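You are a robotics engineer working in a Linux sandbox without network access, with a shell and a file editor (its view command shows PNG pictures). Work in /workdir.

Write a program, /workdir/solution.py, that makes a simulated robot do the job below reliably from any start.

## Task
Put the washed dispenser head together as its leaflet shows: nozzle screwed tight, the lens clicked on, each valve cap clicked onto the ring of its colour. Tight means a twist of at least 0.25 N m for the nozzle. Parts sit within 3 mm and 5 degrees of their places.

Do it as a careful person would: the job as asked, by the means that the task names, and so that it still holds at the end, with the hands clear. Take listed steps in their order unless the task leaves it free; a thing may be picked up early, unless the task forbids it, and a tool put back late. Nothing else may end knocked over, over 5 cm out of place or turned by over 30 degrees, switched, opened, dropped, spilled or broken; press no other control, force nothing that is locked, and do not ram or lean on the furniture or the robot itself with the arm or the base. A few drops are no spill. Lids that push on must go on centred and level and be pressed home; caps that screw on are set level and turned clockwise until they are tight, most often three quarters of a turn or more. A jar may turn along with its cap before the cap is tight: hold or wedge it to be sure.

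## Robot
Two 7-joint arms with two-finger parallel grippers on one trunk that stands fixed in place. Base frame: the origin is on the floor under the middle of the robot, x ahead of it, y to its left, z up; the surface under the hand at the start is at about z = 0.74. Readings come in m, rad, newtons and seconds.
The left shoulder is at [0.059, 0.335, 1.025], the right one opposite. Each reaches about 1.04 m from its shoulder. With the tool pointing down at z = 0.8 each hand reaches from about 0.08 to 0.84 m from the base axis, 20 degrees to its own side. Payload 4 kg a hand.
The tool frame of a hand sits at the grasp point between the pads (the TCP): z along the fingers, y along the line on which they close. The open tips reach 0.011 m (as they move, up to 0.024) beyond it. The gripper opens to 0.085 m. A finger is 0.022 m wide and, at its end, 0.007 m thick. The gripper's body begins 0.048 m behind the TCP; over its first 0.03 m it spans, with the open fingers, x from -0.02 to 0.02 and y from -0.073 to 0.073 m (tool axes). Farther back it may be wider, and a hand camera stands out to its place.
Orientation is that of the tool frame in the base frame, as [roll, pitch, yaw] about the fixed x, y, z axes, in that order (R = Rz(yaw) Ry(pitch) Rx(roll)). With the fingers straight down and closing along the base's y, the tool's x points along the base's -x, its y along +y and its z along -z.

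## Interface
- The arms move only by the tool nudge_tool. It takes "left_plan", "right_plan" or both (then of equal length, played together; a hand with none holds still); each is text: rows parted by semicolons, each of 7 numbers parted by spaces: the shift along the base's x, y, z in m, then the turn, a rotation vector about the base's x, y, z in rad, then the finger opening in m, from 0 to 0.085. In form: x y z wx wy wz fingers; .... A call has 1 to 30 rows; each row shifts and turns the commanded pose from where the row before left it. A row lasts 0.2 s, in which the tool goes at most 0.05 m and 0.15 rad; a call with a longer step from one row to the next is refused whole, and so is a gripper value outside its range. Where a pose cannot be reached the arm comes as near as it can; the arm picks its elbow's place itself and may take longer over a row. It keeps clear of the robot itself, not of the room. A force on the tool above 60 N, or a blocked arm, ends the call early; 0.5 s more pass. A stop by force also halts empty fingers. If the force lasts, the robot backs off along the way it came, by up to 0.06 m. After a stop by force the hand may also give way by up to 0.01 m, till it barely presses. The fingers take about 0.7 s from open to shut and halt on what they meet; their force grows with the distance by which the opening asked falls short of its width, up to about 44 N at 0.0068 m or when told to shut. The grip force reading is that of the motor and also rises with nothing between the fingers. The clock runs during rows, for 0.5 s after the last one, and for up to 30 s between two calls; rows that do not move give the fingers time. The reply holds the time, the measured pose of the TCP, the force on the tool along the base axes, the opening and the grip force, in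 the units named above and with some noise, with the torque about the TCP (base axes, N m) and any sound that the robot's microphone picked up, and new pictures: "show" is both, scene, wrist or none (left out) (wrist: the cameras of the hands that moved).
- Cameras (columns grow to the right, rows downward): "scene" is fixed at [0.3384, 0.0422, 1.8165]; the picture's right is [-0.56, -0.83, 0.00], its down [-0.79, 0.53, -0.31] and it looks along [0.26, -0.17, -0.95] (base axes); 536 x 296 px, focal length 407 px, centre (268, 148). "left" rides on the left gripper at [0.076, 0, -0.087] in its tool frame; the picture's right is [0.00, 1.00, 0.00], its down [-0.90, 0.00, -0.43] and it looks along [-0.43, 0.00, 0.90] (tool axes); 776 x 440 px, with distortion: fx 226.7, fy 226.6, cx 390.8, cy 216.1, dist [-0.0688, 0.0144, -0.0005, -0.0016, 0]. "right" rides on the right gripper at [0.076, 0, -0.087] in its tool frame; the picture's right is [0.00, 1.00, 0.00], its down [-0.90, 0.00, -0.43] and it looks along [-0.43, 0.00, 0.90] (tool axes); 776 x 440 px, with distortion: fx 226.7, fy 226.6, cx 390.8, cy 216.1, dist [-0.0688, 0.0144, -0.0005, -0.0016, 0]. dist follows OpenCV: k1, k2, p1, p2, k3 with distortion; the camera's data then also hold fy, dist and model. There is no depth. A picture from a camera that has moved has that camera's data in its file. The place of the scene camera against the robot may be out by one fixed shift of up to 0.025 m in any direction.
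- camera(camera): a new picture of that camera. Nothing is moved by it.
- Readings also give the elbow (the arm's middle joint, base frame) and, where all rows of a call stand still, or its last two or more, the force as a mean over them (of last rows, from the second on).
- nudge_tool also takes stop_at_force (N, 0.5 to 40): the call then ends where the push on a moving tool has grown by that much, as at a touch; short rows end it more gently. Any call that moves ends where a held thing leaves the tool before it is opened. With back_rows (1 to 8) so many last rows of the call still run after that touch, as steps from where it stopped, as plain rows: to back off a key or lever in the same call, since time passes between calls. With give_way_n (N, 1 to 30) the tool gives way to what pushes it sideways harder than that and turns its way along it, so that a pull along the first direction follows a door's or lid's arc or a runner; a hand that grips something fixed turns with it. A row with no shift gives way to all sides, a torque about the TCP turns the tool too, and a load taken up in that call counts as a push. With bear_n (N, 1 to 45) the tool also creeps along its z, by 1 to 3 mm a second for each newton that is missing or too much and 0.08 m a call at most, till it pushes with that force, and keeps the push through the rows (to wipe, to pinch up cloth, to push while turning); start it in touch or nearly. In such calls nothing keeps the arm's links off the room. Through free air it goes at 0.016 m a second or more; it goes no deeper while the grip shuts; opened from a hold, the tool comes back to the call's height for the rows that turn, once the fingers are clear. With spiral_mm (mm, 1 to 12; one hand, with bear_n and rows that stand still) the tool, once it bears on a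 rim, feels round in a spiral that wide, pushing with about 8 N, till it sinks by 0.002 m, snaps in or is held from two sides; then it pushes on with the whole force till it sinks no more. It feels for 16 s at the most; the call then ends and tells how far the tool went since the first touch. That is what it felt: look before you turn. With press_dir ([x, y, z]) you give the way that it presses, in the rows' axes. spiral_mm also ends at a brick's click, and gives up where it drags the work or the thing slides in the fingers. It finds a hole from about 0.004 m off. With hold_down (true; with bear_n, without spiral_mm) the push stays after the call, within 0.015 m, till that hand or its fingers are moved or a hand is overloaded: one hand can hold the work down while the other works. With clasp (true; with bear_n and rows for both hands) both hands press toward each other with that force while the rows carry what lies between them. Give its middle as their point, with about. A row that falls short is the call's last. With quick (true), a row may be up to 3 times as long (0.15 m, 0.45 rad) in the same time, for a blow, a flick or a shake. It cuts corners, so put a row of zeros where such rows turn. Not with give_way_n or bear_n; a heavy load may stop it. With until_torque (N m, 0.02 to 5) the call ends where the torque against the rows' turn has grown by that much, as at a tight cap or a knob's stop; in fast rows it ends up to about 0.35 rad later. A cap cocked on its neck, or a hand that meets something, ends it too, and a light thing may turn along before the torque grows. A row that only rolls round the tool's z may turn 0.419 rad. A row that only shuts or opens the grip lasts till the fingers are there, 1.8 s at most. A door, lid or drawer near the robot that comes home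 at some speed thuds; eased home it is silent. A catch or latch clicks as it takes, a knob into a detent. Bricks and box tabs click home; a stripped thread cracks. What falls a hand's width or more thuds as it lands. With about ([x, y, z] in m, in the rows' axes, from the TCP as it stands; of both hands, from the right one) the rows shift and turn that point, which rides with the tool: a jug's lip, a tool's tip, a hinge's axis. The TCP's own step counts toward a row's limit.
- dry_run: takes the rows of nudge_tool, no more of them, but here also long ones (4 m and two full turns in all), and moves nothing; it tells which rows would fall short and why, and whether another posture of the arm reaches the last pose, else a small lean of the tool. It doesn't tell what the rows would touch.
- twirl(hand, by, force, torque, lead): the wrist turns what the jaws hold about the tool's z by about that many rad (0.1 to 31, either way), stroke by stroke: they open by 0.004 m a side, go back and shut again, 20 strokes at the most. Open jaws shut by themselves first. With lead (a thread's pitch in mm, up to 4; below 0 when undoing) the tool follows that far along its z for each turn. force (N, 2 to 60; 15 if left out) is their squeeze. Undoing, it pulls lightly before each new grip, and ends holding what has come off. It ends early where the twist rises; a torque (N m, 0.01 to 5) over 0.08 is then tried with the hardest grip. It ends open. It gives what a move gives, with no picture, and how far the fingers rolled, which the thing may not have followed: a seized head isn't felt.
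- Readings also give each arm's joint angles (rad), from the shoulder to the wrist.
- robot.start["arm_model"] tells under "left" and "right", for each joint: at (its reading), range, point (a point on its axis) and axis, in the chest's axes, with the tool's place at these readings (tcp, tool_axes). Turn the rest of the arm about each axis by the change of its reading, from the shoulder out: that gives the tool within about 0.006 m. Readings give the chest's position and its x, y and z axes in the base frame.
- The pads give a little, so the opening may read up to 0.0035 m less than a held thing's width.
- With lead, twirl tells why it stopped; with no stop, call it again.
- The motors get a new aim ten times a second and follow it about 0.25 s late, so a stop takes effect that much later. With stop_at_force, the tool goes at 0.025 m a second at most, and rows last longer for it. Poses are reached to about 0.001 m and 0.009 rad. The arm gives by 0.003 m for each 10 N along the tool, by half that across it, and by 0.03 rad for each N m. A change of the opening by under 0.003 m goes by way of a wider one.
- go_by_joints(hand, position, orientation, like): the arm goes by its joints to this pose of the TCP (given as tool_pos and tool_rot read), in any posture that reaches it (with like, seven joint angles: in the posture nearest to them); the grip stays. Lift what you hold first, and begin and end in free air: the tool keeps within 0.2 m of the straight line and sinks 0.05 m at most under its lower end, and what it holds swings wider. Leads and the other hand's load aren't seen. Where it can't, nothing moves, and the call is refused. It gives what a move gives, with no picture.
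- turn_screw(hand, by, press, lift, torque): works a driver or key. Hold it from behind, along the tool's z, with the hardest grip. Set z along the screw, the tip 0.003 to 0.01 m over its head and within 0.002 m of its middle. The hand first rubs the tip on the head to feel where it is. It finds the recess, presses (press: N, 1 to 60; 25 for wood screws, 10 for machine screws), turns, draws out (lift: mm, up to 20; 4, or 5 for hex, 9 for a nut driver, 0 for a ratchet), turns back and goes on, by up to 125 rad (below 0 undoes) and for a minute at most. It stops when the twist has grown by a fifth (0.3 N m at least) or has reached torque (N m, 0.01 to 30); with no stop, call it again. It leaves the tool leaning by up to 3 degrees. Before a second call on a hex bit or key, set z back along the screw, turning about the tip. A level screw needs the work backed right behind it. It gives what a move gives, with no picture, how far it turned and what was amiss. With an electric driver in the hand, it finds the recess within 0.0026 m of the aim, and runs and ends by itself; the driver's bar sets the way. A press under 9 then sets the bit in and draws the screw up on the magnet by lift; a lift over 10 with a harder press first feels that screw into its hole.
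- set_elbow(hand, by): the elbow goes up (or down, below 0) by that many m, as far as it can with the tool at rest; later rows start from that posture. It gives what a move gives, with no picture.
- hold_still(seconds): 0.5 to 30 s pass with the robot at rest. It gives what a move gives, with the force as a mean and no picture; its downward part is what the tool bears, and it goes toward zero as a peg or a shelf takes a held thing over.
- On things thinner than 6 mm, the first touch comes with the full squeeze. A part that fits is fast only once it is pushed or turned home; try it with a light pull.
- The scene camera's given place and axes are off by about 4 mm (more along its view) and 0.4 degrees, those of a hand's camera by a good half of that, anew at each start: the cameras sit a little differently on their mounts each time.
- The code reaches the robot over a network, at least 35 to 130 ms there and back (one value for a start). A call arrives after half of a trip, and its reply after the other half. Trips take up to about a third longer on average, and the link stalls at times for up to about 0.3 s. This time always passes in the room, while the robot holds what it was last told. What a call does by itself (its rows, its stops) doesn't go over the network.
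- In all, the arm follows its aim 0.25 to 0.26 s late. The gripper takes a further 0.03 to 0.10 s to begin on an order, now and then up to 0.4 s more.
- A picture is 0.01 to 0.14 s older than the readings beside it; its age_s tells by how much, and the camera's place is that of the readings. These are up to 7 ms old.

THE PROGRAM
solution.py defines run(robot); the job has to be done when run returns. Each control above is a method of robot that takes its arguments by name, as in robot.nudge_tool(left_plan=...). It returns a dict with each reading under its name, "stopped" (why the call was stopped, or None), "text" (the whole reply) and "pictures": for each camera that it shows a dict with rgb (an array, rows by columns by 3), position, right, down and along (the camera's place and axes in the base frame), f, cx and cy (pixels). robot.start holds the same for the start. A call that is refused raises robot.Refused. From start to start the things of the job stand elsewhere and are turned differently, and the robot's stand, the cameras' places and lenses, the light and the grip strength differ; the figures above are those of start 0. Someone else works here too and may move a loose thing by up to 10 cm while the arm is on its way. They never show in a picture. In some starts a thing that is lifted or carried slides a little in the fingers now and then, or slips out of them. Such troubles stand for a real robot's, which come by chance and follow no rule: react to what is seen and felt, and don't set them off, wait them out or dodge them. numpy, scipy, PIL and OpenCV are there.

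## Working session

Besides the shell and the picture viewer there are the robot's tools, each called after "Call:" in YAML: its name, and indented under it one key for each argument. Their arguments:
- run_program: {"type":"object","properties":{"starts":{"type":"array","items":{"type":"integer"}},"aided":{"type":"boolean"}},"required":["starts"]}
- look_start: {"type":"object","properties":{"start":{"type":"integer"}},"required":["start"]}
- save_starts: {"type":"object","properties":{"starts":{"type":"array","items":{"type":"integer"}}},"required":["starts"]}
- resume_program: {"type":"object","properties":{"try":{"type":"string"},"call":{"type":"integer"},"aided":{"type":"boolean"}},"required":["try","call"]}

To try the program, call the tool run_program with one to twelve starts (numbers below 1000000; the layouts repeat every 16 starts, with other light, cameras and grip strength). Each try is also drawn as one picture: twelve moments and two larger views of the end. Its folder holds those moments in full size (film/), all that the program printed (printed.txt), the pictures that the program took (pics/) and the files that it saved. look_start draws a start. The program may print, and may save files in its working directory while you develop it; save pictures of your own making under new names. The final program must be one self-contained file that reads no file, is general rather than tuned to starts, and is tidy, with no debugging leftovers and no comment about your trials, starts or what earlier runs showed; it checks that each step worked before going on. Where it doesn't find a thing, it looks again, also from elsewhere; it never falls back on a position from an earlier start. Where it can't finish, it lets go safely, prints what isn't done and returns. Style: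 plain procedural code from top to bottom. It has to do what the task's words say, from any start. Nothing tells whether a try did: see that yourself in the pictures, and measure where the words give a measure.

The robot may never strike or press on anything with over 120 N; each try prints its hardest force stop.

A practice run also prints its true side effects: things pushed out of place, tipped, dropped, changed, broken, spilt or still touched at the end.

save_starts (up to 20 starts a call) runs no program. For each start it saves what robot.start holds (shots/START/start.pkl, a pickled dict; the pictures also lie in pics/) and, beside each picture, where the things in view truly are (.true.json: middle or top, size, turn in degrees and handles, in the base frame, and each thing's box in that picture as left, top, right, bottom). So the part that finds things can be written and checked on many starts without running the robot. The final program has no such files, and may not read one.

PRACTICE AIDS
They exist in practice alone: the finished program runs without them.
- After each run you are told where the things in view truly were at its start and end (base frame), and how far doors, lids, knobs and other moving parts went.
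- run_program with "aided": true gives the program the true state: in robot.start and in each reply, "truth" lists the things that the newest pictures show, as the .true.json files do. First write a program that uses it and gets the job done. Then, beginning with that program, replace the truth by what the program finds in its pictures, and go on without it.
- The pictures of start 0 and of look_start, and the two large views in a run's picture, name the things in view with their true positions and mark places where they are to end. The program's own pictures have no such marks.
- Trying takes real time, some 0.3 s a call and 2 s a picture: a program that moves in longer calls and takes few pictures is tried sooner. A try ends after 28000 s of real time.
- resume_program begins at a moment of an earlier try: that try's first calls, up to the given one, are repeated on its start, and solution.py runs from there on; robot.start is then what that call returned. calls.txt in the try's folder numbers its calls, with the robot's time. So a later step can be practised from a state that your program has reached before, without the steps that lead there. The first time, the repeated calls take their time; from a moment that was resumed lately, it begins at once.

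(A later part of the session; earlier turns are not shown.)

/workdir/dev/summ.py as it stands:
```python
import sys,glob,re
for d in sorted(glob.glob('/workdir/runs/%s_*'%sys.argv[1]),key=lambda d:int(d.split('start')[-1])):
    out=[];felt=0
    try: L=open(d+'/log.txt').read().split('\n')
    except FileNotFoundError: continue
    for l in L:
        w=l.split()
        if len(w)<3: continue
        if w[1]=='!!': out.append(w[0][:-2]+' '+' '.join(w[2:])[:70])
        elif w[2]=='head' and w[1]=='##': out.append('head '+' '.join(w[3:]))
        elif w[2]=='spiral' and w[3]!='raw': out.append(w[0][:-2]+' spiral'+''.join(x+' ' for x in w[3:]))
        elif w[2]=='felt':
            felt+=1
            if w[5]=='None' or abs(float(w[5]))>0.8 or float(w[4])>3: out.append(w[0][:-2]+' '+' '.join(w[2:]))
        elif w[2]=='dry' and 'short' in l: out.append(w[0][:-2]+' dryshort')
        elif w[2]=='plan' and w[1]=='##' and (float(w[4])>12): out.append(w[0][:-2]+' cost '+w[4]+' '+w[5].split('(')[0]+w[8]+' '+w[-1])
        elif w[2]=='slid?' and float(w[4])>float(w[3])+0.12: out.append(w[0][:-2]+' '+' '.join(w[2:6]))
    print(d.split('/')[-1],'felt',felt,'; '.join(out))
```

Call:
run_program:
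  starts: [32,75,71,19,43,80,81,82,83,84]
  aided: true

```text
start 32: the program ran to its end; ended at 1039 s after 546 calls; force stops 0; side effects: none; picture: runs/017_start32/film.png
truly, at the start (base frame, m): valve sleeve middle [0.776, 0.214, 0.76], turned 22.0 degrees; valve piston middle [0.453, 0.018, 0.764], turned 163.0 degrees; valve sleeve middle [0.442, -0.093, 0.76], turned 19.0 degrees; valve piston middle [0.721, 0.167, 0.764], turned 95.0 degrees; valve sleeve middle [0.785, 0.303, 0.76], turned 180.0 degrees; valve piston middle [0.71, 0.033, 0.764], turned 120.0 degrees; valve sleeve middle [0.564, 0.105, 0.76], turned -26.0 degrees; valve piston middle [0.56, -0.173, 0.764], turned 115.0 degrees; nozzle gasket middle [0.705, -0.264, 0.752], turned 59.0 degrees; diffuser middle [0.632, -0.183, 0.753], turned -59.0 degrees; yellow valve cap middle [0.415, -0.475, 0.756], turned 26.0 degrees; blue valve cap middle [0.599, -0.398, 0.756], turned -115.0 degrees; orange valve cap middle [0.585, -0.458, 0.756], turned -90.0 degrees; red valve cap middle [0.584, -0.509, 0.756], turned 106.0 degrees; nozzle middle [0.509, -0.298, 0.772], turned 25.0 degrees; pilot lens middle [0.448, -0.189, 0.751], turned -20.0 degrees
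truly, at the end (base frame, m): valve sleeve middle [0.544, -0.031, 0.789], turned 12.0 degrees; valve piston middle [0.62, -0.108, 0.797], turned 174.0 degrees; valve sleeve middle [0.62, -0.107, 0.789], turned 17.0 degrees; valve piston middle [0.544, -0.032, 0.797], turned 97.0 degrees; valve sleeve middle [0.62, -0.032, 0.789], turned 87.0 degrees; valve piston middle [0.62, -0.032, 0.797], turned -177.0 degrees; valve piston middle [0.544, -0.108, 0.797], turned 122.0 degrees; diffuser middle [0.582, -0.07, 0.81], turned -59.0 degrees; yellow valve cap middle [0.544, -0.032, 0.811], turned 28.0 degrees; blue valve cap middle [0.62, -0.032, 0.811], turned 160.0 degrees; orange valve cap middle [0.62, -0.108, 0.811], turned -80.0 degrees; red valve cap middle [0.544, -0.108, 0.811], turned 36.0 degrees; nozzle middle [0.582, -0.07, 0.832], turned 11.0 degrees; pilot lens middle [0.521, -0.07, 0.806], turned -19.0 degrees; yellow syrup line middle [0.553, 0.516, 0.744]; carrier sled middle [0.552, -0.69, 0.761], turned -90.0 degrees
nozzle: it is not where it was seen
The dispenser head is together.

start 75: the program ran to its end; ended at 1060 s after 566 calls; force stops 0; side effects: none; picture: runs/017_start75/film.png
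truly, at the start (base frame, m): valve sleeve middle [0.694, 0.389, 0.76], turned 53.0 degrees; valve piston middle [0.433, 0.136, 0.764], turned -151.0 degrees; valve sleeve middle [0.342, 0.26, 0.76], turned 129.0 degrees; valve piston middle [0.607, 0.213, 0.764], turned 170.0 degrees; valve sleeve middle [0.623, 0.449, 0.76], turned -136.0 degrees; valve piston middle [0.522, 0.223, 0.764], turned 22.0 degrees; valve sleeve middle [0.721, 0.278, 0.76], turned 16.0 degrees; valve piston middle [0.549, 0.31, 0.747], turned 76.0 degrees; nozzle gasket middle [0.589, -0.158, 0.752], turned 116.0 degrees; diffuser middle [0.67, -0.083, 0.753], turned 85.0 degrees; yellow valve cap middle [0.555, -0.077, 0.756], turned -124.0 degrees; blue valve cap middle [0.431, 0.075, 0.756], turned 164.0 degrees; orange valve cap middle [0.658, -0.217, 0.756], turned -10.0 degrees; red valve cap middle [0.695, -0.026, 0.756], turned -17.0 degrees; nozzle middle [0.483, -0.157, 0.772], turned -44.0 degrees; pilot lens middle [0.692, -0.288, 0.751], turned 26.0 degrees
truly, at the end (base frame, m): valve sleeve middle [0.62, 0.118, 0.789], turned 5.0 degrees; valve piston middle [0.621, 0.118, 0.797], turned 22.0 degrees; diffuser middle [0.582, 0.081, 0.81], turned 86.0 degrees; yellow valve cap middle [0.544, 0.118, 0.811], turned -125.0 degrees; blue valve cap middle [0.62, 0.118, 0.811], turned 165.0 degrees; orange valve cap middle [0.62, 0.042, 0.811], turned -9.0 degrees; red valve cap middle [0.544, 0.042, 0.811], turned -18.0 degrees; nozzle middle [0.582, 0.08, 0.832], turned -54.0 degrees; pilot lens middle [0.521, 0.08, 0.806], turned 35.0 degrees; carrier sled middle [0.552, -0.54, 0.761], turned -90.0 degrees; piston rack middle [0.52, 0.372, 0.752], turned -107.0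 degrees; yellow syrup line middle [0.553, 0.666, 0.744]; yellow connector middle [0.658, 0.624, 0.748], turned 90.0 degrees
The dispenser head is together.

start 71: the program ran to its end; ended at 1107 s after 608 calls; force stops 0; side effects: none; picture: runs/017_start71/film.png
truly, at the start (base frame, m): valve sleeve middle [0.424, 0.065, 0.76], turned 158.0 degrees; valve piston middle [0.54, 0.335, 0.764], turned 26.0 degrees; valve sleeve middle [0.69, 0.051, 0.76], turned 158.0 degrees; valve piston middle [0.448, 0.248, 0.764], turned -178.0 degrees; valve sleeve middle [0.546, 0.136, 0.76], turned -89.0 degrees; valve piston middle [0.716, 0.265, 0.764], turned -161.0 degrees; valve sleeve middle [0.559, 0.082, 0.76], turned -114.0 degrees; valve piston middle [0.545, -0.225, 0.764], turned 49.0 degrees; nozzle gasket middle [0.661, -0.283, 0.752], turned 104.0 degrees; diffuser middle [0.416, -0.291, 0.753], turned 105.0 degrees; yellow valve cap middle [0.839, -0.354, 0.756], turned -60.0 degrees; blue valve cap middle [0.579, -0.288, 0.756], turned -145.0 degrees; orange valve cap middle [0.648, -0.35, 0.756], turned -38.0 degrees; red valve cap middle [0.706, -0.42, 0.756], turned 13.0 degrees; nozzle middle [0.684, -0.202, 0.772], turned -67.0 degrees; pilot lens middle [0.348, -0.227, 0.751], turned -81.0 degrees
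truly, at the end (base frame, m): valve sleeve middle [0.544, -0.108, 0.789], turned -108.0 degrees; valve piston middle [0.62, -0.031, 0.797], turned 24.0 degrees; valve sleeve middle [0.62, -0.032, 0.789], turned 154.0 degrees; valve piston middle [0.544, -0.107, 0.797], turned -166.0 degrees; valve sleeve middle [0.544, -0.032, 0.789], turned -93.0 degrees; valve piston middle [0.544, -0.031, 0.797], turned -80.0 degrees; valve sleeve middle [0.62, -0.108, 0.789], turned -101.0 degrees; valve piston middle [0.62, -0.108, 0.797], turned 49.0 degrees; diffuser middle [0.581, -0.07, 0.81], turned 106.0 degrees; yellow valve cap middle [0.544, -0.032, 0.811], turned -36.0 degrees; blue valve cap middle [0.62, -0.032, 0.811], turned 135.0 degrees; orange valve cap middle [0.62, -0.108, 0.811], turned -37.0 degrees; red valve cap middle [0.544, -0.108, 0.811], turned -47.0 degrees; nozzle middle [0.582, -0.07, 0.832], turned -72.0 degrees; pilot lens middle [0.521, -0.07, 0.806], turned -80.0 degrees; yellow syrup line middle [0.553, 0.516, 0.744]
sleeve: it has slid in the fingers
sleeve: it has slid in the fingers
cap: it has slid in the fingers
The dispenser head is together.

start 19: the program ran to its end; ended at 1201 s after 604 calls; force stops 0; side effects: none; picture: runs/017_start19/film.png
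truly, at the start (base frame, m): valve sleeve middle [0.464, 0.01, 0.76], turned 168.0 degrees; valve piston middle [0.523, 0.243, 0.764], turned 61.0 degrees; valve sleeve middle [0.776, 0.103, 0.76], turned 101.0 degrees; valve piston middle [0.618, 0.354, 0.764], turned -167.0 degrees; valve sleeve middle [0.762, 0.169, 0.76], turned 5.0 degrees; valve piston middle [0.782, -0.005, 0.764], turned -134.0 degrees; valve sleeve middle [0.584, -0.205, 0.76], turned 12.0 degrees; valve piston middle [0.77, -0.066, 0.764], turned 39.0 degrees; nozzle gasket middle [0.658, -0.255, 0.752], turned 77.0 degrees; diffuser middle [0.456, -0.057, 0.753], turned -178.0 degrees; yellow valve cap middle [0.493, -0.363, 0.756], turned -180.0 degrees; blue valve cap middle [0.477, -0.273, 0.756], turned -138.0 degrees; orange valve cap middle [0.662, -0.37, 0.756], turned -133.0 degrees; red valve cap middle [0.732, -0.343, 0.756], turned -41.0 degrees; nozzle middle [0.764, -0.213, 0.772], turned 69.0 degrees; pilot lens middle [0.542, -0.137, 0.751], turned 26.0 degrees
truly, at the end (base frame, m): valve sleeve middle [0.594, -0.058, 0.789], turned 89.0 degrees; valve piston middle [0.67, -0.058, 0.797], turned 127.0 degrees; valve sleeve middle [0.67, 0.018, 0.789], turned 41.0 degrees; valve piston middle [0.595, -0.058, 0.797], turned -176.0 degrees; valve sleeve middle [0.594, 0.018, 0.789], turned -8.0 degrees; valve piston middle [0.67, 0.018, 0.797], turned -172.0 degrees; valve sleeve middle [0.67, -0.058, 0.789], turned 10.0 degrees; valve piston middle [0.594, 0.019, 0.797], turned -28.0 degrees; diffuser middle [0.632, -0.02, 0.81], turned -179.0 degrees; yellow valve cap middle [0.594, 0.018, 0.811], turned 179.0 degrees; blue valve cap middle [0.67, 0.018, 0.811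], turned 143.0 degrees; orange valve cap middle [0.67, -0.058, 0.811], turned -131.0 degrees; red valve cap middle [0.594, -0.058, 0.811], turned -90.0 degrees; nozzle middle [0.632, -0.02, 0.832], turned 61.0 degrees; pilot lens middle [0.571, -0.02, 0.806], turned 26.0 degrees; yellow syrup line middle [0.603, 0.566, 0.744]
piston: it has slid in the fingers
piston: it is not where it was seen
lens: the fingers met something on the way down
The dispenser head is together.

start 43: the program ran to its end; ended at 1095 s after 582 calls; force stops 0; side effects: none; picture: runs/017_start43/film.png
truly, at the start (base frame, m): valve sleeve middle [0.694, 0.389, 0.76], turned 53.0 degrees; valve piston middle [0.433, 0.136, 0.764], turned -151.0 degrees; valve sleeve middle [0.342, 0.26, 0.76], turned 129.0 degrees; valve piston middle [0.607, 0.213, 0.764], turned 170.0 degrees; valve sleeve middle [0.624, 0.449, 0.76], turned -136.0 degrees; valve piston middle [0.522, 0.223, 0.764], turned 22.0 degrees; valve sleeve middle [0.721, 0.278, 0.76], turned 16.0 degrees; valve piston middle [0.549, 0.31, 0.747], turned 76.0 degrees; nozzle gasket middle [0.589, -0.158, 0.752], turned 116.0 degrees; diffuser middle [0.67, -0.084, 0.753], turned 85.0 degrees; yellow valve cap middle [0.555, -0.077, 0.756], turned -124.0 degrees; blue valve cap middle [0.431, 0.075, 0.756], turned 164.0 degrees; orange valve cap middle [0.658, -0.218, 0.756], turned -10.0 degrees; red valve cap middle [0.695, -0.026, 0.756], turned -18.0 degrees; nozzle middle [0.483, -0.157, 0.772], turned -44.0 degrees; pilot lens middle [0.692, -0.288, 0.751], turned 26.0 degrees
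truly, at the end (base frame, m): valve sleeve middle [0.62, 0.118, 0.789], turned -137.0 degrees; valve piston middle [0.62, 0.118, 0.797], turned 17.0 degrees; diffuser middle [0.582, 0.08, 0.81], turned 90.0 degrees; yellow valve cap middle [0.544, 0.118, 0.811], turned -124.0 degrees; blue valve cap middle [0.62, 0.118, 0.811], turned 164.0 degrees; orange valve cap middle [0.62, 0.042, 0.811], turned -10.0 degrees; red valve cap middle [0.544, 0.042, 0.811], turned 18.0 degrees; nozzle middle [0.582, 0.08, 0.832], turned -54.0 degrees; pilot lens middle [0.521, 0.08, 0.806], turned 36.0 degrees; carrier sled middle [0.552, -0.54, 0.761], turned -90.0 degrees; piston rack middle [0.521, 0.371, 0.752], turned -107.0 degrees; yellow syrup line middle [0.553, 0.666, 0.744]; yellow connector middle [0.658, 0.624, 0.748], turned 90.0 degrees
cap: it is not where it was seen
The dispenser head is together.

start 80: the program ran to its end; ended at 1053 s after 551 calls; force stops 0; side effects: none; picture: runs/017_start80/film.png
truly, at the start (base frame, m): valve sleeve middle [0.776, 0.214, 0.76], turned 22.0 degrees; valve piston middle [0.453, 0.018, 0.764], turned 163.0 degrees; valve sleeve middle [0.442, -0.093, 0.76], turned 19.0 degrees; valve piston middle [0.721, 0.167, 0.764], turned 95.0 degrees; valve sleeve middle [0.785, 0.303, 0.76], turned 180.0 degrees; valve piston middle [0.71, 0.033, 0.764], turned 120.0 degrees; valve sleeve middle [0.564, 0.105, 0.76], turned -26.0 degrees; valve piston middle [0.56, -0.173, 0.764], turned 115.0 degrees; nozzle gasket middle [0.705, -0.264, 0.752], turned 59.0 degrees; diffuser middle [0.632, -0.183, 0.753], turned -59.0 degrees; yellow valve cap middle [0.415, -0.475, 0.756], turned 26.0 degrees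; blue valve cap middle [0.599, -0.398, 0.756], turned -115.0 degrees; orange valve cap middle [0.585, -0.458, 0.756], turned -90.0 degrees; red valve cap middle [0.584, -0.509, 0.756], turned 106.0 degrees; nozzle middle [0.509, -0.298, 0.772], turned 25.0 degrees; pilot lens middle [0.448, -0.189, 0.751], turned -20.0 degrees
truly, at the end (base frame, m): valve sleeve middle [0.544, -0.032, 0.789], turned 7.0 degrees; valve piston middle [0.62, -0.107, 0.797], turned 164.0 degrees; valve sleeve middle [0.62, -0.108, 0.789], turned 21.0 degrees; valve piston middle [0.545, -0.032, 0.797], turned 96.0 degrees; valve sleeve middle [0.62, -0.032, 0.789], turned 99.0 degrees; valve piston middle [0.621, -0.032, 0.797], turned -175.0 degrees; valve piston middle [0.543, -0.108, 0.797], turned 122.0 degrees; nozzle gasket middle [0.582, -0.069, 0.797], turned 57.0 degrees; diffuser middle [0.582, -0.069, 0.81], turned -63.0 degrees; yellow valve cap middle [0.544, -0.032, 0.811], turned 36.0 degrees; blue valve cap middle [0.62, -0.032, 0.811], turned 163.0 degrees; orange valve cap middle [0.62, -0.108, 0.811], turned -81.0 degrees; red valve cap middle [0.544, -0.108, 0.811], turned 37.0 degrees; nozzle middle [0.582, -0.07, 0.832], turned 14.0 degrees; pilot lens middle [0.521, -0.07, 0.806], turned -18.0 degrees; yellow syrup line middle [0.553, 0.516, 0.744]
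cap: it has slid in the fingers
The dispenser head is together.

start 81: the program ran to its end; ended at 1150 s after 638 calls; force stops 0; side effects: none; picture: runs/017_start81/film.png
truly, at the start (base frame, m): valve sleeve middle [0.404, 0.213, 0.76], turned 88.0 degrees; valve piston middle [0.384, 0.052, 0.764], turned 122.0 degrees; valve sleeve middle [0.662, 0.16, 0.76], turned -49.0 degrees; valve piston middle [0.33, 0.115, 0.764], turned 23.0 degrees; valve sleeve middle [0.715, 0.325, 0.76], turned -149.0 degrees; valve piston middle [0.552, 0.294, 0.764], turned -32.0 degrees; valve sleeve middle [0.714, 0.056, 0.76], turned -90.0 degrees; valve piston middle [0.412, 0.132, 0.764], turned -51.0 degrees; nozzle gasket middle [0.571, -0.166, 0.752], turned 100.0 degrees; diffuser middle [0.425, -0.019, 0.753], turned -131.0 degrees; yellow valve cap middle [0.402, -0.242, 0.756], turned 121.0 degrees; blue valve cap middle [0.435, -0.182, 0.756], turned 146.0 degrees; orange valve cap middle [0.721, -0.07, 0.756], turned 29.0 degrees; red valve cap middle [0.53, -0.394, 0.756], turned 143.0 degrees; nozzle middle [0.705, -0.211, 0.772], turned 100.0 degrees; pilot lens middle [0.649, -0.262, 0.751], turned 100.0 degrees
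truly, at the end (base frame, m): valve piston middle [0.62, 0.069, 0.797], turned -26.0 degrees; valve sleeve middle [0.62, 0.069, 0.789], turned -177.0 degrees; diffuser middle [0.582, 0.03, 0.81], turned -134.0 degrees; yellow valve cap middle [0.544, 0.068, 0.811], turned 116.0 degrees; blue valve cap middle [0.62, 0.068, 0.811], turned 145.0 degrees; orange valve cap middle [0.62, -0.008, 0.811], turned 118.0 degrees; red valve cap middle [0.544, -0.008, 0.811], turned 63.0 degrees; nozzle middle [0.582, 0.03, 0.832], turned 94.0 degrees; pilot lens middle [0.521, 0.03, 0.806], turned 105.0 degrees; carrier sled middle [0.552, -0.59, 0.761], turned -90.0 degrees; yellow syrup line middle [0.553, 0.616, 0.744]; yellow connector middle [0.658, 0.574, 0.748], turned 90.0 degrees
diffuser: it has slid in the fingers
sleeve: it has slid in the fingers
piston: it has slid in the fingers
cap: it has slid in the fingers
cap: it has slid in the fingers
lens: it has slid in the fingers
The dispenser head is together.

start 82: the program ran to its end; ended at 1254 s after 665 calls; force stops 0; side effects: none; picture: runs/017_start82/film.png
truly, at the start (base frame, m): valve sleeve middle [0.568, 0.323, 0.76], turned -176.0 degrees; valve piston middle [0.416, 0.056, 0.764], turned -151.0 degrees; valve sleeve middle [0.719, 0.06, 0.76], turned 52.0 degrees; valve piston middle [0.55, 0.263, 0.764], turned 155.0 degrees; valve sleeve middle [0.528, 0.143, 0.76], turned 55.0 degrees; valve piston middle [0.691, 0.147, 0.764], turned 23.0 degrees; valve sleeve middle [0.502, 0.192, 0.76], turned 117.0 degrees; valve piston middle [0.312, 0.085, 0.764], turned -128.0 degrees; nozzle gasket middle [0.494, -0.202, 0.752], turned 72.0 degrees; diffuser middle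 [0.735, -0.275, 0.753], turned 30.0 degrees; yellow valve cap middle [0.581, -0.338, 0.756], turned 154.0 degrees; blue valve cap middle [0.425, -0.388, 0.756], turned -72.0 degrees; orange valve cap middle [0.631, -0.158, 0.756], turned 54.0 degrees; red valve cap middle [0.448, -0.07, 0.756], turned -22.0 degrees; nozzle middle [0.377, -0.216, 0.772], turned 52.0 degrees; pilot lens middle [0.679, -0.192, 0.751], turned 92.0 degrees
truly, at the end (base frame, m): valve piston middle [0.621, -0.057, 0.797], turned -144.0 degrees; valve sleeve middle [0.621, -0.058, 0.789], turned 57.0 degrees; valve sleeve middle [0.544, -0.058, 0.789], turned 35.0 degrees; valve piston middle [0.544, -0.059, 0.797], turned 146.0 degrees; yellow valve cap middle [0.544, 0.018, 0.811], turned 151.0 degrees; blue valve cap middle [0.62, 0.018, 0.811], turned -152.0 degrees; orange valve cap middle [0.62, -0.058, 0.811], turned 154.0 degrees; red valve cap middle [0.544, -0.058, 0.811], turned -113.0 degrees; nozzle middle [0.582, -0.02, 0.832], turned 45.0 degrees; pilot lens middle [0.521, -0.02, 0.806], turned 92.0 degrees; yellow syrup line middle [0.553, 0.566, 0.744]; carrier sled middle [0.552, -0.64, 0.761], turned -90.0 degrees; yellow connector middle [0.658, 0.524, 0.748], turned 90.0 degrees; yellow connector middle [0.658, 0.608, 0.748], turned 90.0 degrees
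piston: it has slid in the fingers
piston: it has slid in the fingers
cap: stopped in row 7 (right hand): the held thing left the tool
The dispenser head is together.

start 83: the program ran to its end; ended at 1015 s after 543 calls; force stops 0; side effects: none; picture: runs/017_start83/film.png
truly, at the start (base frame, m): valve sleeve middle [0.464, 0.01, 0.76], turned 168.0 degrees; valve piston middle [0.523, 0.243, 0.764], turned 61.0 degrees; valve sleeve middle [0.776, 0.103, 0.76], turned 101.0 degrees; valve piston middle [0.618, 0.354, 0.764], turned -167.0 degrees; valve sleeve middle [0.762, 0.169, 0.76], turned 5.0 degrees; valve piston middle [0.782, -0.005, 0.764], turned -134.0 degrees; valve sleeve middle [0.584, -0.205, 0.76], turned 12.0 degrees; valve piston middle [0.77, -0.066, 0.764], turned 39.0 degrees; nozzle gasket middle [0.658, -0.255, 0.752], turned 77.0 degrees; diffuser middle [0.456, -0.057, 0.753], turned -178.0 degrees; yellow valve cap middle [0.493, -0.363, 0.756], turned -180.0 degrees; blue valve cap middle [0.477, -0.273, 0.756], turned -138.0 degrees; orange valve cap middle [0.662, -0.37, 0.756], turned -133.0 degrees; red valve cap middle [0.732, -0.343, 0.756], turned -41.0 degrees; nozzle middle [0.764, -0.213, 0.772], turned 69.0 degrees; pilot lens middle [0.542, -0.137, 0.751], turned 26.0 degrees
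truly, at the end (base frame, m): valve sleeve middle [0.594, -0.058, 0.789], turned 92.0 degrees; valve piston middle [0.67, -0.058, 0.797], turned 133.0 degrees; valve sleeve middle [0.671, 0.018, 0.789], turned 34.0 degrees; valve piston middle [0.594, -0.058, 0.797], turned -164.0 degrees; valve sleeve middle [0.594, 0.018, 0.789], turned -3.0 degrees; valve piston middle [0.671, 0.019, 0.797], turned 177.0 degrees; valve sleeve middle [0.67, -0.058, 0.789], turned 15.0 degrees; valve piston middle [0.594, 0.018, 0.797], turned -31.0 degrees; diffuser middle [0.632, -0.019, 0.81], turned -179.0 degrees; yellow valve cap middle [0.594, 0.018, 0.811], turned -180.0 degrees; blue valve cap middle [0.67, 0.018, 0.811], turned 152.0 degrees; orange valve cap middle [0.67, -0.058, 0.811], turned -132.0 degrees; red valve cap middle [0.594, -0.058, 0.811], turned -91.0 degrees; nozzle middle [0.632, -0.02, 0.832], turned 63.0 degrees; yellow syrup line middle [0.603, 0.566, 0.744]; carrier sled middle [0.602, -0.64, 0.761], turned -90.0 degrees
piston: it has slid in the fingers
The dispenser head is together.

start 84: the program ran to its end; ended at 1003 s after 530 calls; force stops 0; side effects: none; picture: runs/017_start84/film.png
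truly, at the start (base frame, m): valve sleeve middle [0.38, 0.152, 0.76], turned 39.0 degrees; valve piston middle [0.502, 0.208, 0.764], turned 168.0 degrees; valve sleeve middle [0.645, 0.152, 0.76], turned 135.0 degrees; valve piston middle [0.41, 0.085, 0.764], turned 102.0 degrees; valve sleeve middle [0.499, 0.302, 0.76], turned -34.0 degrees; valve piston middle [0.424, 0.451, 0.764], turned -61.0 degrees; valve sleeve middle [0.46, 0.258, 0.76], turned -52.0 degrees; valve piston middle [0.417, 0.041, 0.764], turned -141.0 degrees; nozzle gasket middle [0.715, -0.092, 0.752], turned 109.0 degrees; diffuser middle [0.347, -0.07, 0.753], turned 26.0 degrees; yellow valve cap middle [0.402, -0.265, 0.756], turned 144.0 degrees; blue valve cap middle [0.484, -0.185, 0.756], turned 42.0 degrees; orange valve cap middle [0.595, -0.29, 0.756], turned -30.0 degrees; red valve cap middle [0.526, -0.414, 0.756], turned -116.0 degrees; nozzle middle [0.741, 0.076, 0.772], turned 48.0 degrees; pilot lens middle [0.461, -0.352, 0.751], turned -129.0 degrees
truly, at the end (base frame, m): valve sleeve middle [0.621, 0.069, 0.789], turned -34.0 degrees; valve piston middle [0.621, 0.069, 0.797], turned -74.0 degrees; diffuser middle [0.582, 0.03, 0.81], turned 23.0 degrees; yellow valve cap middle [0.544, 0.068, 0.811], turned 145.0 degrees; blue valve cap middle [0.62, 0.068, 0.811], turned 42.0 degrees; orange valve cap middle [0.62, -0.008, 0.811], turned -29.0 degrees; red valve cap middle [0.544, -0.008, 0.811], turned 162.0 degrees; nozzle middle [0.582, 0.03, 0.832], turned 39.0 degrees; carrier sled middle [0.552, -0.59, 0.761], turned -90.0 degrees; yellow syrup line middle [0.553, 0.616, 0.744]; yellow connector middle [0.658, 0.574, 0.748], turned 90.0 degrees
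The dispenser head is together.
```

```bash
cd /workdir/dev; python summ.py 017; grep -h "maxrss" ../runs/017_*/log.txt
```

```text
017_start19 felt 16 head [631.93 -19.78 795.08 0.2 ] 0.74; 622 slid? 0.03 0.42 -7.60; 622 piston: it has slid in the fingers; 645 piston: it is not where it was seen; 1013 spiral[0.14 0.22 0.1 ] ; 1107 spiral[0.93 0.28 1.21] ; 1130 lens: the fingers met something on the way down; 1185 spiral[ 0.12 -0.09 -0.71] ; 1200 The dispenser head is together.
017_start32 felt 16 head [582.03 -69.81 795.18 -1.17] 0.78; 211 spiral[-0.79 0.31 6.1 ] ; 257 spiral[-0.52 -0.39 5.1 ] ; 271 nozzle: it is not where it was seen; 1039 The dispenser head is together.
017_start43 felt 16 head [582.06 79.98 795.18 -1.9 ] 0.79; 699 cost 19.80 piston/t85 False; 714 cost 19.60 piston/t85 False; 888 cap: it is not where it was seen; 1095 The dispenser head is together.
017_start71 felt 16 head [582.07 -69.83 795.08 0.97] 0.78; 211 spiral[-0.52 0.6 4.99] ; 504 slid? 0.39 0.53 2.00; 504 sleeve: it has slid in the fingers; 536 slid? 0.09 0.47 6.40; 536 sleeve: it has slid in the fingers; 631 spiral[-0.62 -0.01 8.69] ; 901 spiral[-0.02 0.16 0. ] ; 909 cost 34.70 cap/yelt0 False; 914 cost 34.90 cap/yelt0 False; 963 slid? 0.29 0.76 -1.60; 963 cap: it has slid in the fingers; 1050 spiral[-0.07 0.43 1.41] ; 1106 The dispenser head is together.
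017_start75 felt 16 head [581.96 80.27 795.28 -0.42] 0.78; 427 slid? 0.50 0.64 0.80; 696 cost 19.70 piston/t85 False; 712 cost 19.50 piston/t85 False; 1052 felt lens 3.00 -0.90 True; 1060 The dispenser head is together.
017_start80 felt 16 head [582.07 -69.81 795.18 0.59] 0.80; 827 spiral[0.35 0.18 1.5 ] ; 861 slid? 0.54 0.77 -1.20; 861 cap: it has slid in the fingers; 1053 The dispenser head is together.
017_start81 felt 16 head [582. 30.21 795.18 -0.36] 0.74; 210 spiral[-0.14 -0.02 5.3 ] ; 234 slid? 0.00 0.63 2.40; 234 diffuser: it has slid in the fingers; 552 slid? 0.32 0.55 1.20; 552 sleeve: it has slid in the fingers; 773 slid? 0.19 0.57 4.40; 773 piston: it has slid in the fingers; 866 spiral[0.32 0.48 1.2 ] ; 938 slid? 0.33 0.68 -1.20; 938 cap: it has slid in the fingers; 1018 slid? 0.49 0.64 -1.20; 1018 cap: it has slid in the fingers; 1094 slid? 0.01 0.38 5.20; 1094 lens: it has slid in the fingers; 1149 The dispenser head is together.
017_start82 felt 16 head [582.04 -20.05 794.98 -0.06] 0.75; 607 slid? 0.12 0.55 5.20; 607 piston: it has slid in the fingers; 723 slid? 0.12 0.61 4.80; 723 piston: it has slid in the fingers; 833 cap: stopped in row 7 (right hand): the held thing left the tool; 846 cost 17.30 cap/orat90 False; 868 cost 16.60 cap/orat90 False; 1113 spiral[ 0.07 -0.09 0.1 ] ; 1253 The dispenser head is together.
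017_start83 felt 16 head [632.07 -19.69 795.18 1.03] 0.75; 432 slid? 0.61 0.74 0.80; 747 slid? 0.28 0.47 1.60; 747 piston: it has slid in the fingers; 1015 The dispenser head is together.
017_start84 felt 16 head [581.98 30.15 795.08 0.15] 0.74; 550 spiral[-0.1 -0.12 9.01] ; 1003 The dispenser head is together.
1200.6 ## maxrss 351 cpu 148.41
1039.3 ## maxrss 347 cpu 146.26
1095.0 ## maxrss 351 cpu 145.63
1106.9 ## maxrss 346 cpu 136.73
1060.2 ## maxrss 349 cpu 138.65
1053.3 ## maxrss 347 cpu 132.27
1149.7 ## maxrss 344 cpu 143.47
1253.6 ## maxrss 348 cpu 155.12
1015.4 ## maxrss 352 cpu 127.25
1003.0 ## maxrss 346 cpu 129.75
```

View /workdir/runs/017_start84/film.png

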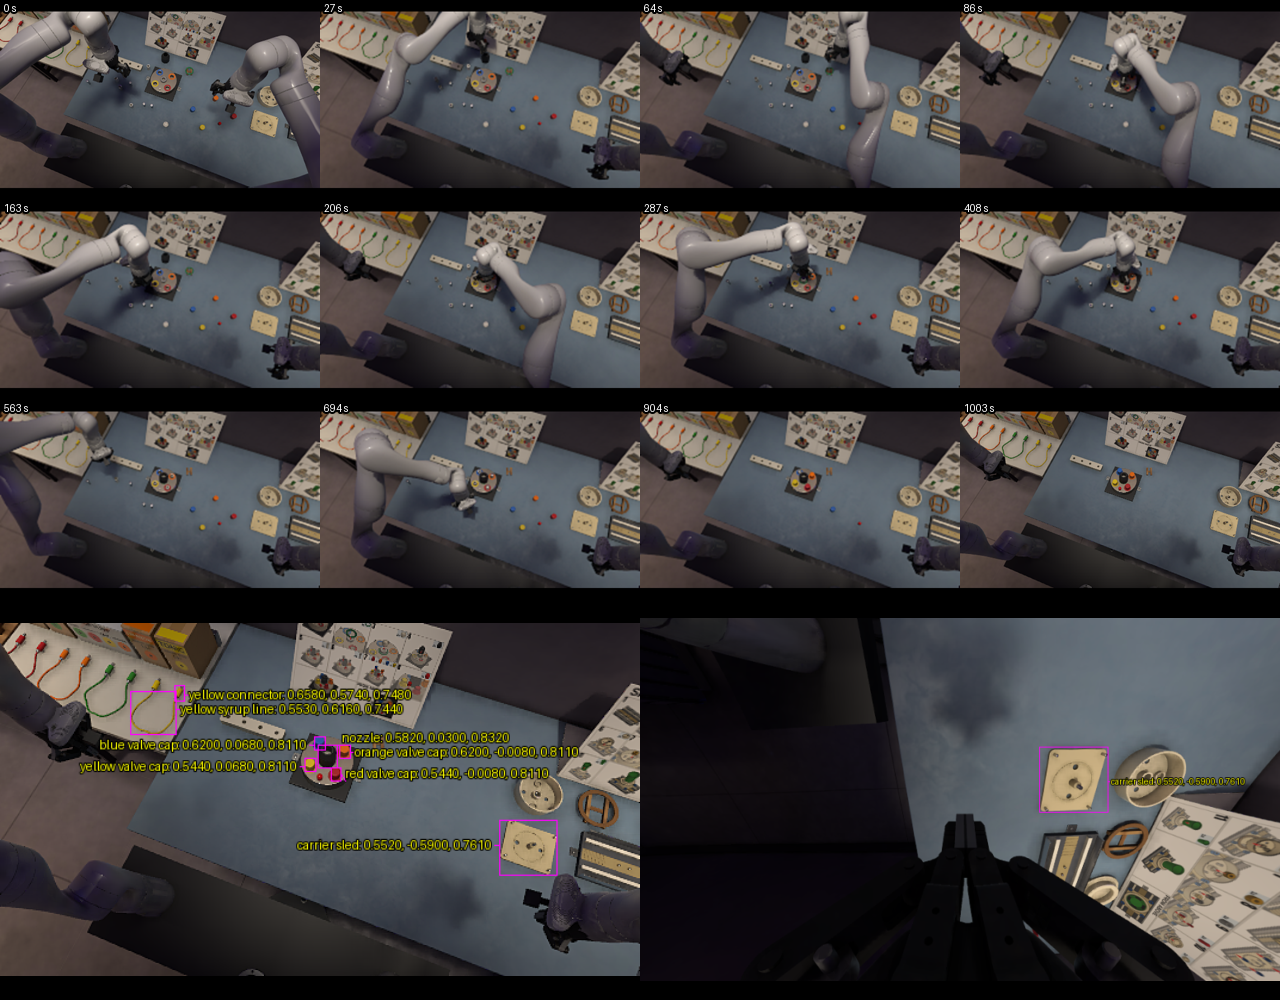

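```bash
cd /workdir/runs; grep -h "## felt \(cap\|lens\)" 01[5-7]_*/log.txt | awk '{print $4,$5,$7}' | sort | uniq -c; grep -h "## twirl" 017_*/log.txt | cut -c8-200 | sort | uniq -c; sed -n '/^1107/,$p' 017_start19/log.txt | cut -c1-250 | head -70
```

```text
    120 cap 3.00 True
     30 lens 3.00 True
     30 ## twirl None
     10 ## twirl the twist at the wrist rose to the torque asked for
1107.9 ## spiral [0.93 0.28 1.21]
1107.9   c550 nudge r 9 {'stop_at_force': 20.0} [669.8  17.8 823.1] [-1.2  1.4 -1.8] 28.0 [ 0.3  1.1 -0.4  0.9  0.3  1.1  0.2] heard: snap | stopped in row 9 (right hand): TOUCH
1110.5 ## pressed -1.78 True
1110.5   c551 nudge r 1  [671.3  16.3 824.6] [-0.6  1.   0.3] 37.7 [ 0.3  1.1 -0.4  0.9  0.3  1.1  0.2] 
1111.5   c552 nudge r 2  [670.2  17.5 870. ] [1.  0.6 0.1] 37.7 [ 0.4  1.  -0.4  0.8  0.3  1.2  0.2] 
1112.6   c553 nudge r 1  [668.2  15.8 871.3] [-0.3 -0.5 -0.8] 37.7 [ 0.3  1.  -0.4  0.8  0.3  1.2  0.2] 
1113.4   c554 nudge r 1  [668.7  15.5 870.8] [ 0.2 -0.2 -0.7] 0.0 [ 0.3  1.  -0.4  0.8  0.3  1.2  0.2] 
1114.7   c555 nudge r 13 {'stop_at_force': 3.0} [667.8  14.1 852.6] [-0.6 -1.1  0.1] 0.0 [ 0.3  1.  -0.4  0.9  0.3  1.1  0.2] stopped in row 11 (right hand): TOUCH
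1117.6 ## felt cap 3.00 0.27 True
1117.6 ## plan right 4.20 lens/(542.7 -136.6 751 t0 d0 s0.67 T5.1) [ 0.54 -0.14  0.77 -2.27  0.  ] [ 0.57 -0.02  0.82 -2.62  0.  ] True
1117.6   c556 nudge r 10  [ 492.2 -192.3  890.9] [-0.5  0.6 -0.3] 0.0 [ 0.   0.5 -0.4  1.7  0.3  0.9  0.3] 
1120.6   c557 nudge r 1 {'show': 'wrist'} [ 492.5 -191.7  890.7] [ 0.7  0.3 -0.7] 0.0 [ 0.   0.6 -0.4  1.7  0.3  0.9  0.3] 
1121.5 ## seen lens/(542.5 -137.3 751 t0 d0 s0.82 T5.1)
1121.5 ## dry every row is in reach
1121.5 ## plan right 4.20 lens/(542.5 -137.4 751 t0 d0 s0.82 T5.1) [ 0.54 -0.14  0.77 -2.27  0.  ] [ 0.57 -0.02  0.82 -2.62  0.  ] True
1121.5   c559 nudge r 3  [ 541.9 -137.7  927.8] [ 0.2  0.5 -0.1] 26.4 [ 0.1  0.6 -0.4  1.4  0.3  1.1  0.3] 
1123.4   c560 nudge r 2  [ 544.1 -136.   855.4] [-0.1 -0.3  0.6] 26.4 [ 0.1  0.7 -0.4  1.5  0.3  1.   0.2] 
1124.5   c561 nudge r 1 {'show': 'wrist'} [ 544.  -136.5  854.7] [ 0.7 -0.5  0.5] 26.4 [ 0.1  0.7 -0.4  1.5  0.3  1.   0.2] 
1125.3 ## seen lens/(542.5 -136.7 751 t0 d0 s0.80 T5.1)
1125.3   c562 nudge r 1  [ 542.2 -137.6  854.9] [-0.2  0.1  1. ] 26.4 [ 0.1  0.7 -0.4  1.5  0.3  1.   0.2] 
1126.3   c563 nudge r 3 {'stop_at_force': 5.0} [ 541.8 -139.1  763.7] [-0.2 -0.6  0.3] 26.4 [ 0.2  0.9 -0.3  1.6  0.4  0.8  0.2] stopped in row 3 (right hand): TOUCH
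1130.8 !! lens: the fingers met something on the way down
1130.8   c564 nudge r 22  [ 499.8 -137.9  933.4] [ 0.8  0.4 -0.2] 85.2 [-0.2  0.7 -1.   1.5  0.6  1.2  2.2] 
1135.9   c565 nudge r 1 {'show': 'wrist'} [ 499.9 -137.8  933.6] [-0.9 -0.9  0.8] 85.2 [-0.2  0.7 -1.   1.5  0.6  1.2  2.2] 
1136.8   c566 nudge r 5  [599.5 -54.7 925.4] [-0.1  0.2  0.2] 85.2 [ 0.1  1.  -0.9  1.   0.7  1.5  2.3] 
1138.7   c567 nudge r 1 {'show': 'wrist'} [599.4 -54.7 925.9] [ 0.   1.2 -0.1] 85.2 [ 0.1  1.  -0.9  1.   0.7  1.5  2.3] 
1139.5   c568 nudge r 7  [ 595.9 -233.3  934.6] [ 0.8  0.6 -0.3] 85.2 [-0.3  0.8 -0.9  1.3  0.7  1.3  2.2] 
1142.5   c569 nudge r 1 {'show': 'wrist'} [ 595.9 -233.4  934.6] [ 0.2  0.7 -0.7] 85.2 [-0.3  0.8 -0.9  1.3  0.7  1.3  2.2] 
1144.2   c570 nudge r 5  [ 665.5 -151.6  930.2] [0.2 0.8 0.3] 85.2 [ 0.   1.  -0.9  0.8  0.7  1.5  2.4] 
1146.2   c571 nudge r 1 {'show': 'wrist'} [ 665.4 -151.7  930.5] [-0.4 -0.3 -1. ] 85.2 [ 0.   1.  -0.9  0.9  0.7  1.5  2.4] 
1147.0 ## found ['lens/(542.4 -136.7 751 t0 d0 s0.75 T5.3)']
1147.0 ## plan right 5.00 lens/(542.4 -136.7 751 t0 d0 s0.75 T5.3) [ 0.54 -0.14  0.77 -0.52  0.  ] [ 0.57 -0.02  0.82 -0.52  0.  ] True
1147.0   c572 nudge r 4  [ 608.9 -174.6  924.2] [ 0.2  0.1 -0.8] 85.2 [-0.1  0.9 -0.9  1.2  0.6  1.3  1.9] 
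1150.8   c573 nudge r 1 {'show': 'wrist'} [ 608.9 -173.5  924.3] [0.7 0.2 0.6] 85.2 [-0.1  0.9 -0.9  1.2  0.6  1.3  1.9] 
1151.7 ## seen lens/(542.2 -136.9 751 t0 d0 s0.85 T5.3)
1151.7 ## dry every row is in reach
1151.7 ## plan right 4.90 lens/(542.2 -136.9 751 t0 d0 s0.85 T5.3) [ 0.54 -0.14  0.77 -0.52  0.  ] [ 0.57 -0.02  0.82 -0.52  0.  ] True
1151.7   c575 nudge r 3  [ 541.8 -137.2  926.7] [0.1 0.9 0.5] 26.8 [-0.1  0.8 -0.9  1.4  0.6  1.2  1.8] 
1153.6   c576 nudge r 2  [ 540.2 -135.   853.6] [-0.3  0.2 -0.5] 26.8 [-0.1  0.8 -0.8  1.5  0.7  1.1  1.7] 
1154.7   c577 nudge r 1 {'show': 'wrist'} [ 540.3 -135.4  854.1] [0.2 0.8 0. ] 26.8 [-0.1  0.8 -0.8  1.5  0.7  1.1  1.7] 
1155.5 ## seen lens/(542.5 -136.9 751 t0 d0 s0.72 T5.3)
1155.5   c578 nudge r 1  [ 542.2 -136.5  854.1] [-0.2 -0.3  0.6] 26.8 [-0.1  0.8 -0.8  1.5  0.7  1.1  1.7] 
1156.5   c579 nudge r 3 {'stop_at_force': 5.0} [ 541.9 -138.4  765.4] [-0.3 -0.8  0. ] 26.5 [-0.   1.  -0.7  1.6  0.8  0.9  1.6] 
1160.7   c580 nudge r 1 {'show': 'wrist'} [ 542.1 -138.4  765.9] [ 0.2 -0.7  0.4] 26.5 [-0.   1.  -0.7  1.6  0.8  0.9  1.6] 
1161.6 ## seen lens/(542.1 -136.6 751 t0 d0 s0.49 T5.3)
1161.6   c581 nudge r 1  [ 542.7 -135.9  765.9] [-0.2 -0.2  0. ] 26.9 [-0.   1.  -0.7  1.6  0.8  0.9  1.6] 
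1162.6   c582 nudge r 1  [ 542.6 -135.8  766.1] [ 0.3  0.1 -0.1] 17.4 [-0.   1.  -0.7  1.6  0.8  0.9  1.6] 
1163.6 ## held [-0.29  0.   14.72] [ 0.   -0.01 -1.  ] 17.40
1163.6   c583 nudge r 2 {'stop_at_force': 12.0} [ 543.6 -136.7  774. ] [-0.3 -0.3 -0.2] 17.4 [-0.   1.  -0.7  1.6  0.8  0.9  1.6] 
1164.7   c584 nudge r 8  [570.9 -18.6 926.7] [-0.1  0.1 -0.9] 17.4 [ 0.2  0.9 -0.8  1.   0.6  1.4  1.7] 
1166.9   c585 nudge r 1 {'show': 'wrist'} [570.6 -18.8 927.2] [ 0.4  0.3 -0.1] 17.4 [ 0.2  0.9 -0.8  1.1  0.6  1.4  1.7] 
1167.9 ## slid? 0.44 0.44 -0.00 [-0.47  0.01  0.65]
1167.9   c586 nudge r 2 {'stop_at_force': 4.0} [568.6 -21.1 849.9] [-0.3  0.2  0. ] 17.4 [ 0.2  1.  -0.8  1.2  0.7  1.2  1.7] 
1171.7   c587 nudge r 2  [573.3 -18.9 848.6] [ 0.5 -0.4 -0.3] 17.4 [ 0.2  1.  -0.8  1.2  0.7  1.2  1.7] 
1172.8   c588 nudge r 1 {'stop_at_force': 5.0} [572.4 -19.1 845.1] [ 0.2 -0.5  0. ] 17.4 [ 0.2  1.  -0.8  1.2  0.7  1.2  1.7] 
1173.6   c589 nudge r 1 {'stop_at_force': 5.0} [571.3 -18.7 843.4] [0.4 0.5 0.4] 17.4 [ 0.2  1.  -0.8  1.2  0.7  1.2  1.7] 
1174.5   c590 nudge r 1 {'stop_at_force': 5.0} [571.8 -20.1 840.4] [0.5 0.7 0.3] 17.4 [ 0.2  1.  -0.8  1.2  0.7  1.2  1.7] 
1175.3   c591 nudge r 1 {'stop_at_force': 5.0} [571.5 -19.4 838.1] [0.1 1.  0.2] 17.4 [ 0.2  1.  -0.8  1.2  0.7  1.2  1.7] 
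1176.2   c592 nudge r 1 {'stop_at_force': 5.0} [571.  -18.7 835.3] [-0.5  0.6 -0.2] 17.4 [ 0.2  1.  -0.8  1.2  0.7  1.2  1.7] 
1177.0 ## centred [ 0.33  0.97 14.19]
1177.0   c593 nudge r 8 {'stop_at_force': 3.0} [572.3 -18.1 828.7] [ 0.  -1.2 -0.1] 17.4 [ 0.2  1.  -0.8  1.2  0.7  1.2  1.7] stopped in row 5 (right hand): TOUCH
1178.7   c594 nudge r 4 {'stop_at_force': 6.0} [571.8 -18.9 827.9] [-1.1 -0.7  0.3] 17.4 [ 0.2  1.  -0.8  1.2  0.7  1.2  1.7] stopped in row 4 (right hand): TOUCH
1180.2 ## down 6.00 [1.13 0.77 6.79] 6.75 [-1.1 -0.7  0.3]
1180.2   c595 nudge r 3 {'bear_n': 8, 'spiral_mm': 4, 'press_dir': [0, 0, -1]} [570.7 -19.8 820.4] [0.5 0.4 0.3] 17.4 [ 0.2  1.  -0.8  1.2  0.7  1.2  1.6] the right tool went since the first touch: [-0.0012, -0.0012, -0.0072] | heard: snap | stopped 
1183.8 ## spiral raw stopped in row 3 (right hand): it sank and bears again, or is held from two sides; the commanded pose is now the measured one
1183.8   c596 nudge r 3 {'give_way_n': 2} [570.7 -19.8 820.4] [-0.7 -0.3  0.1] 17.4 [ 0.2  1.  -0.8  1.2  0.7  1.2  1.6] 
1185.0 ## spiral [ 0.12 -0.09 -0.71]
1185.0   c597 nudge r 8 {'stop_at_force': 8.0} [570.7 -19.8 820.4] [0.7 0.3 0.3] 17.4 [ 0.2  1.  -0.8  1.2  0.7  1.2  1.6] stopped in row 4 (right hand): TOUCH
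1186.5 ## pressed -0.75 True
1186.5   c598 nudge r 1  [570.7 -20.7 820.7] [-0.3  0.3  0.1] 26.6 [ 0.2  1.  -0.8  1.2  0.7  1.2  1.6] 
```

```bash
cd /workdir/dev; cat build.py; cat motion.py vision.py parts.py plan.py main.py | grep -v '#D' | awk '{l=length($0); if(l>120)a++; if(l>130)b++; if(l>140)c++; if(l>150)d++} END{print a,b,c,d}'; python -c "import black" ; python -c "import pyflakes"; python -c "import autopep8"; python -c "import yapf"
```

```text
import sys,re
final='final' in sys.argv
src=''.join(open('/workdir/dev/'+f).read() for f in ['motion.py','vision.py','parts.py','plan.py','main.py'])
if final: src=''.join(l for l in src.splitlines(True) if not l.rstrip().endswith('#D'))
else:
    src+=open('/workdir/dev/rec.py').read()
    for a in sys.argv[1:]: src+='\n'+open('/workdir/dev/'+a).read()
compile(src,'solution.py','exec')
open('/workdir/solution.py','w').write(src); print(len(src.splitlines()),'lines')
75 33 14 4
014: 11/12 (19 failed: probe without stop read as "missing" -> now uses reached height). Views packed int16 (OOM kill in 013).Traceback (most recent call last):
  File "<string>", line 1, in <module>
    import black
ModuleNotFoundError: No module named 'black'
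Traceback (most recent call last):
  File "<string>", line 1, in <module>
    import pyflakes
ModuleNotFoundError: No module named 'pyflakes'
Traceback (most recent call last):
  File "<string>", line 1, in <module>
    import autopep8
ModuleNotFoundError: No module named 'autopep8'
Traceback (most recent call last):
  File "<string>", line 1, in <module>
    import yapf
ModuleNotFoundError: No module named 'yapf'
```

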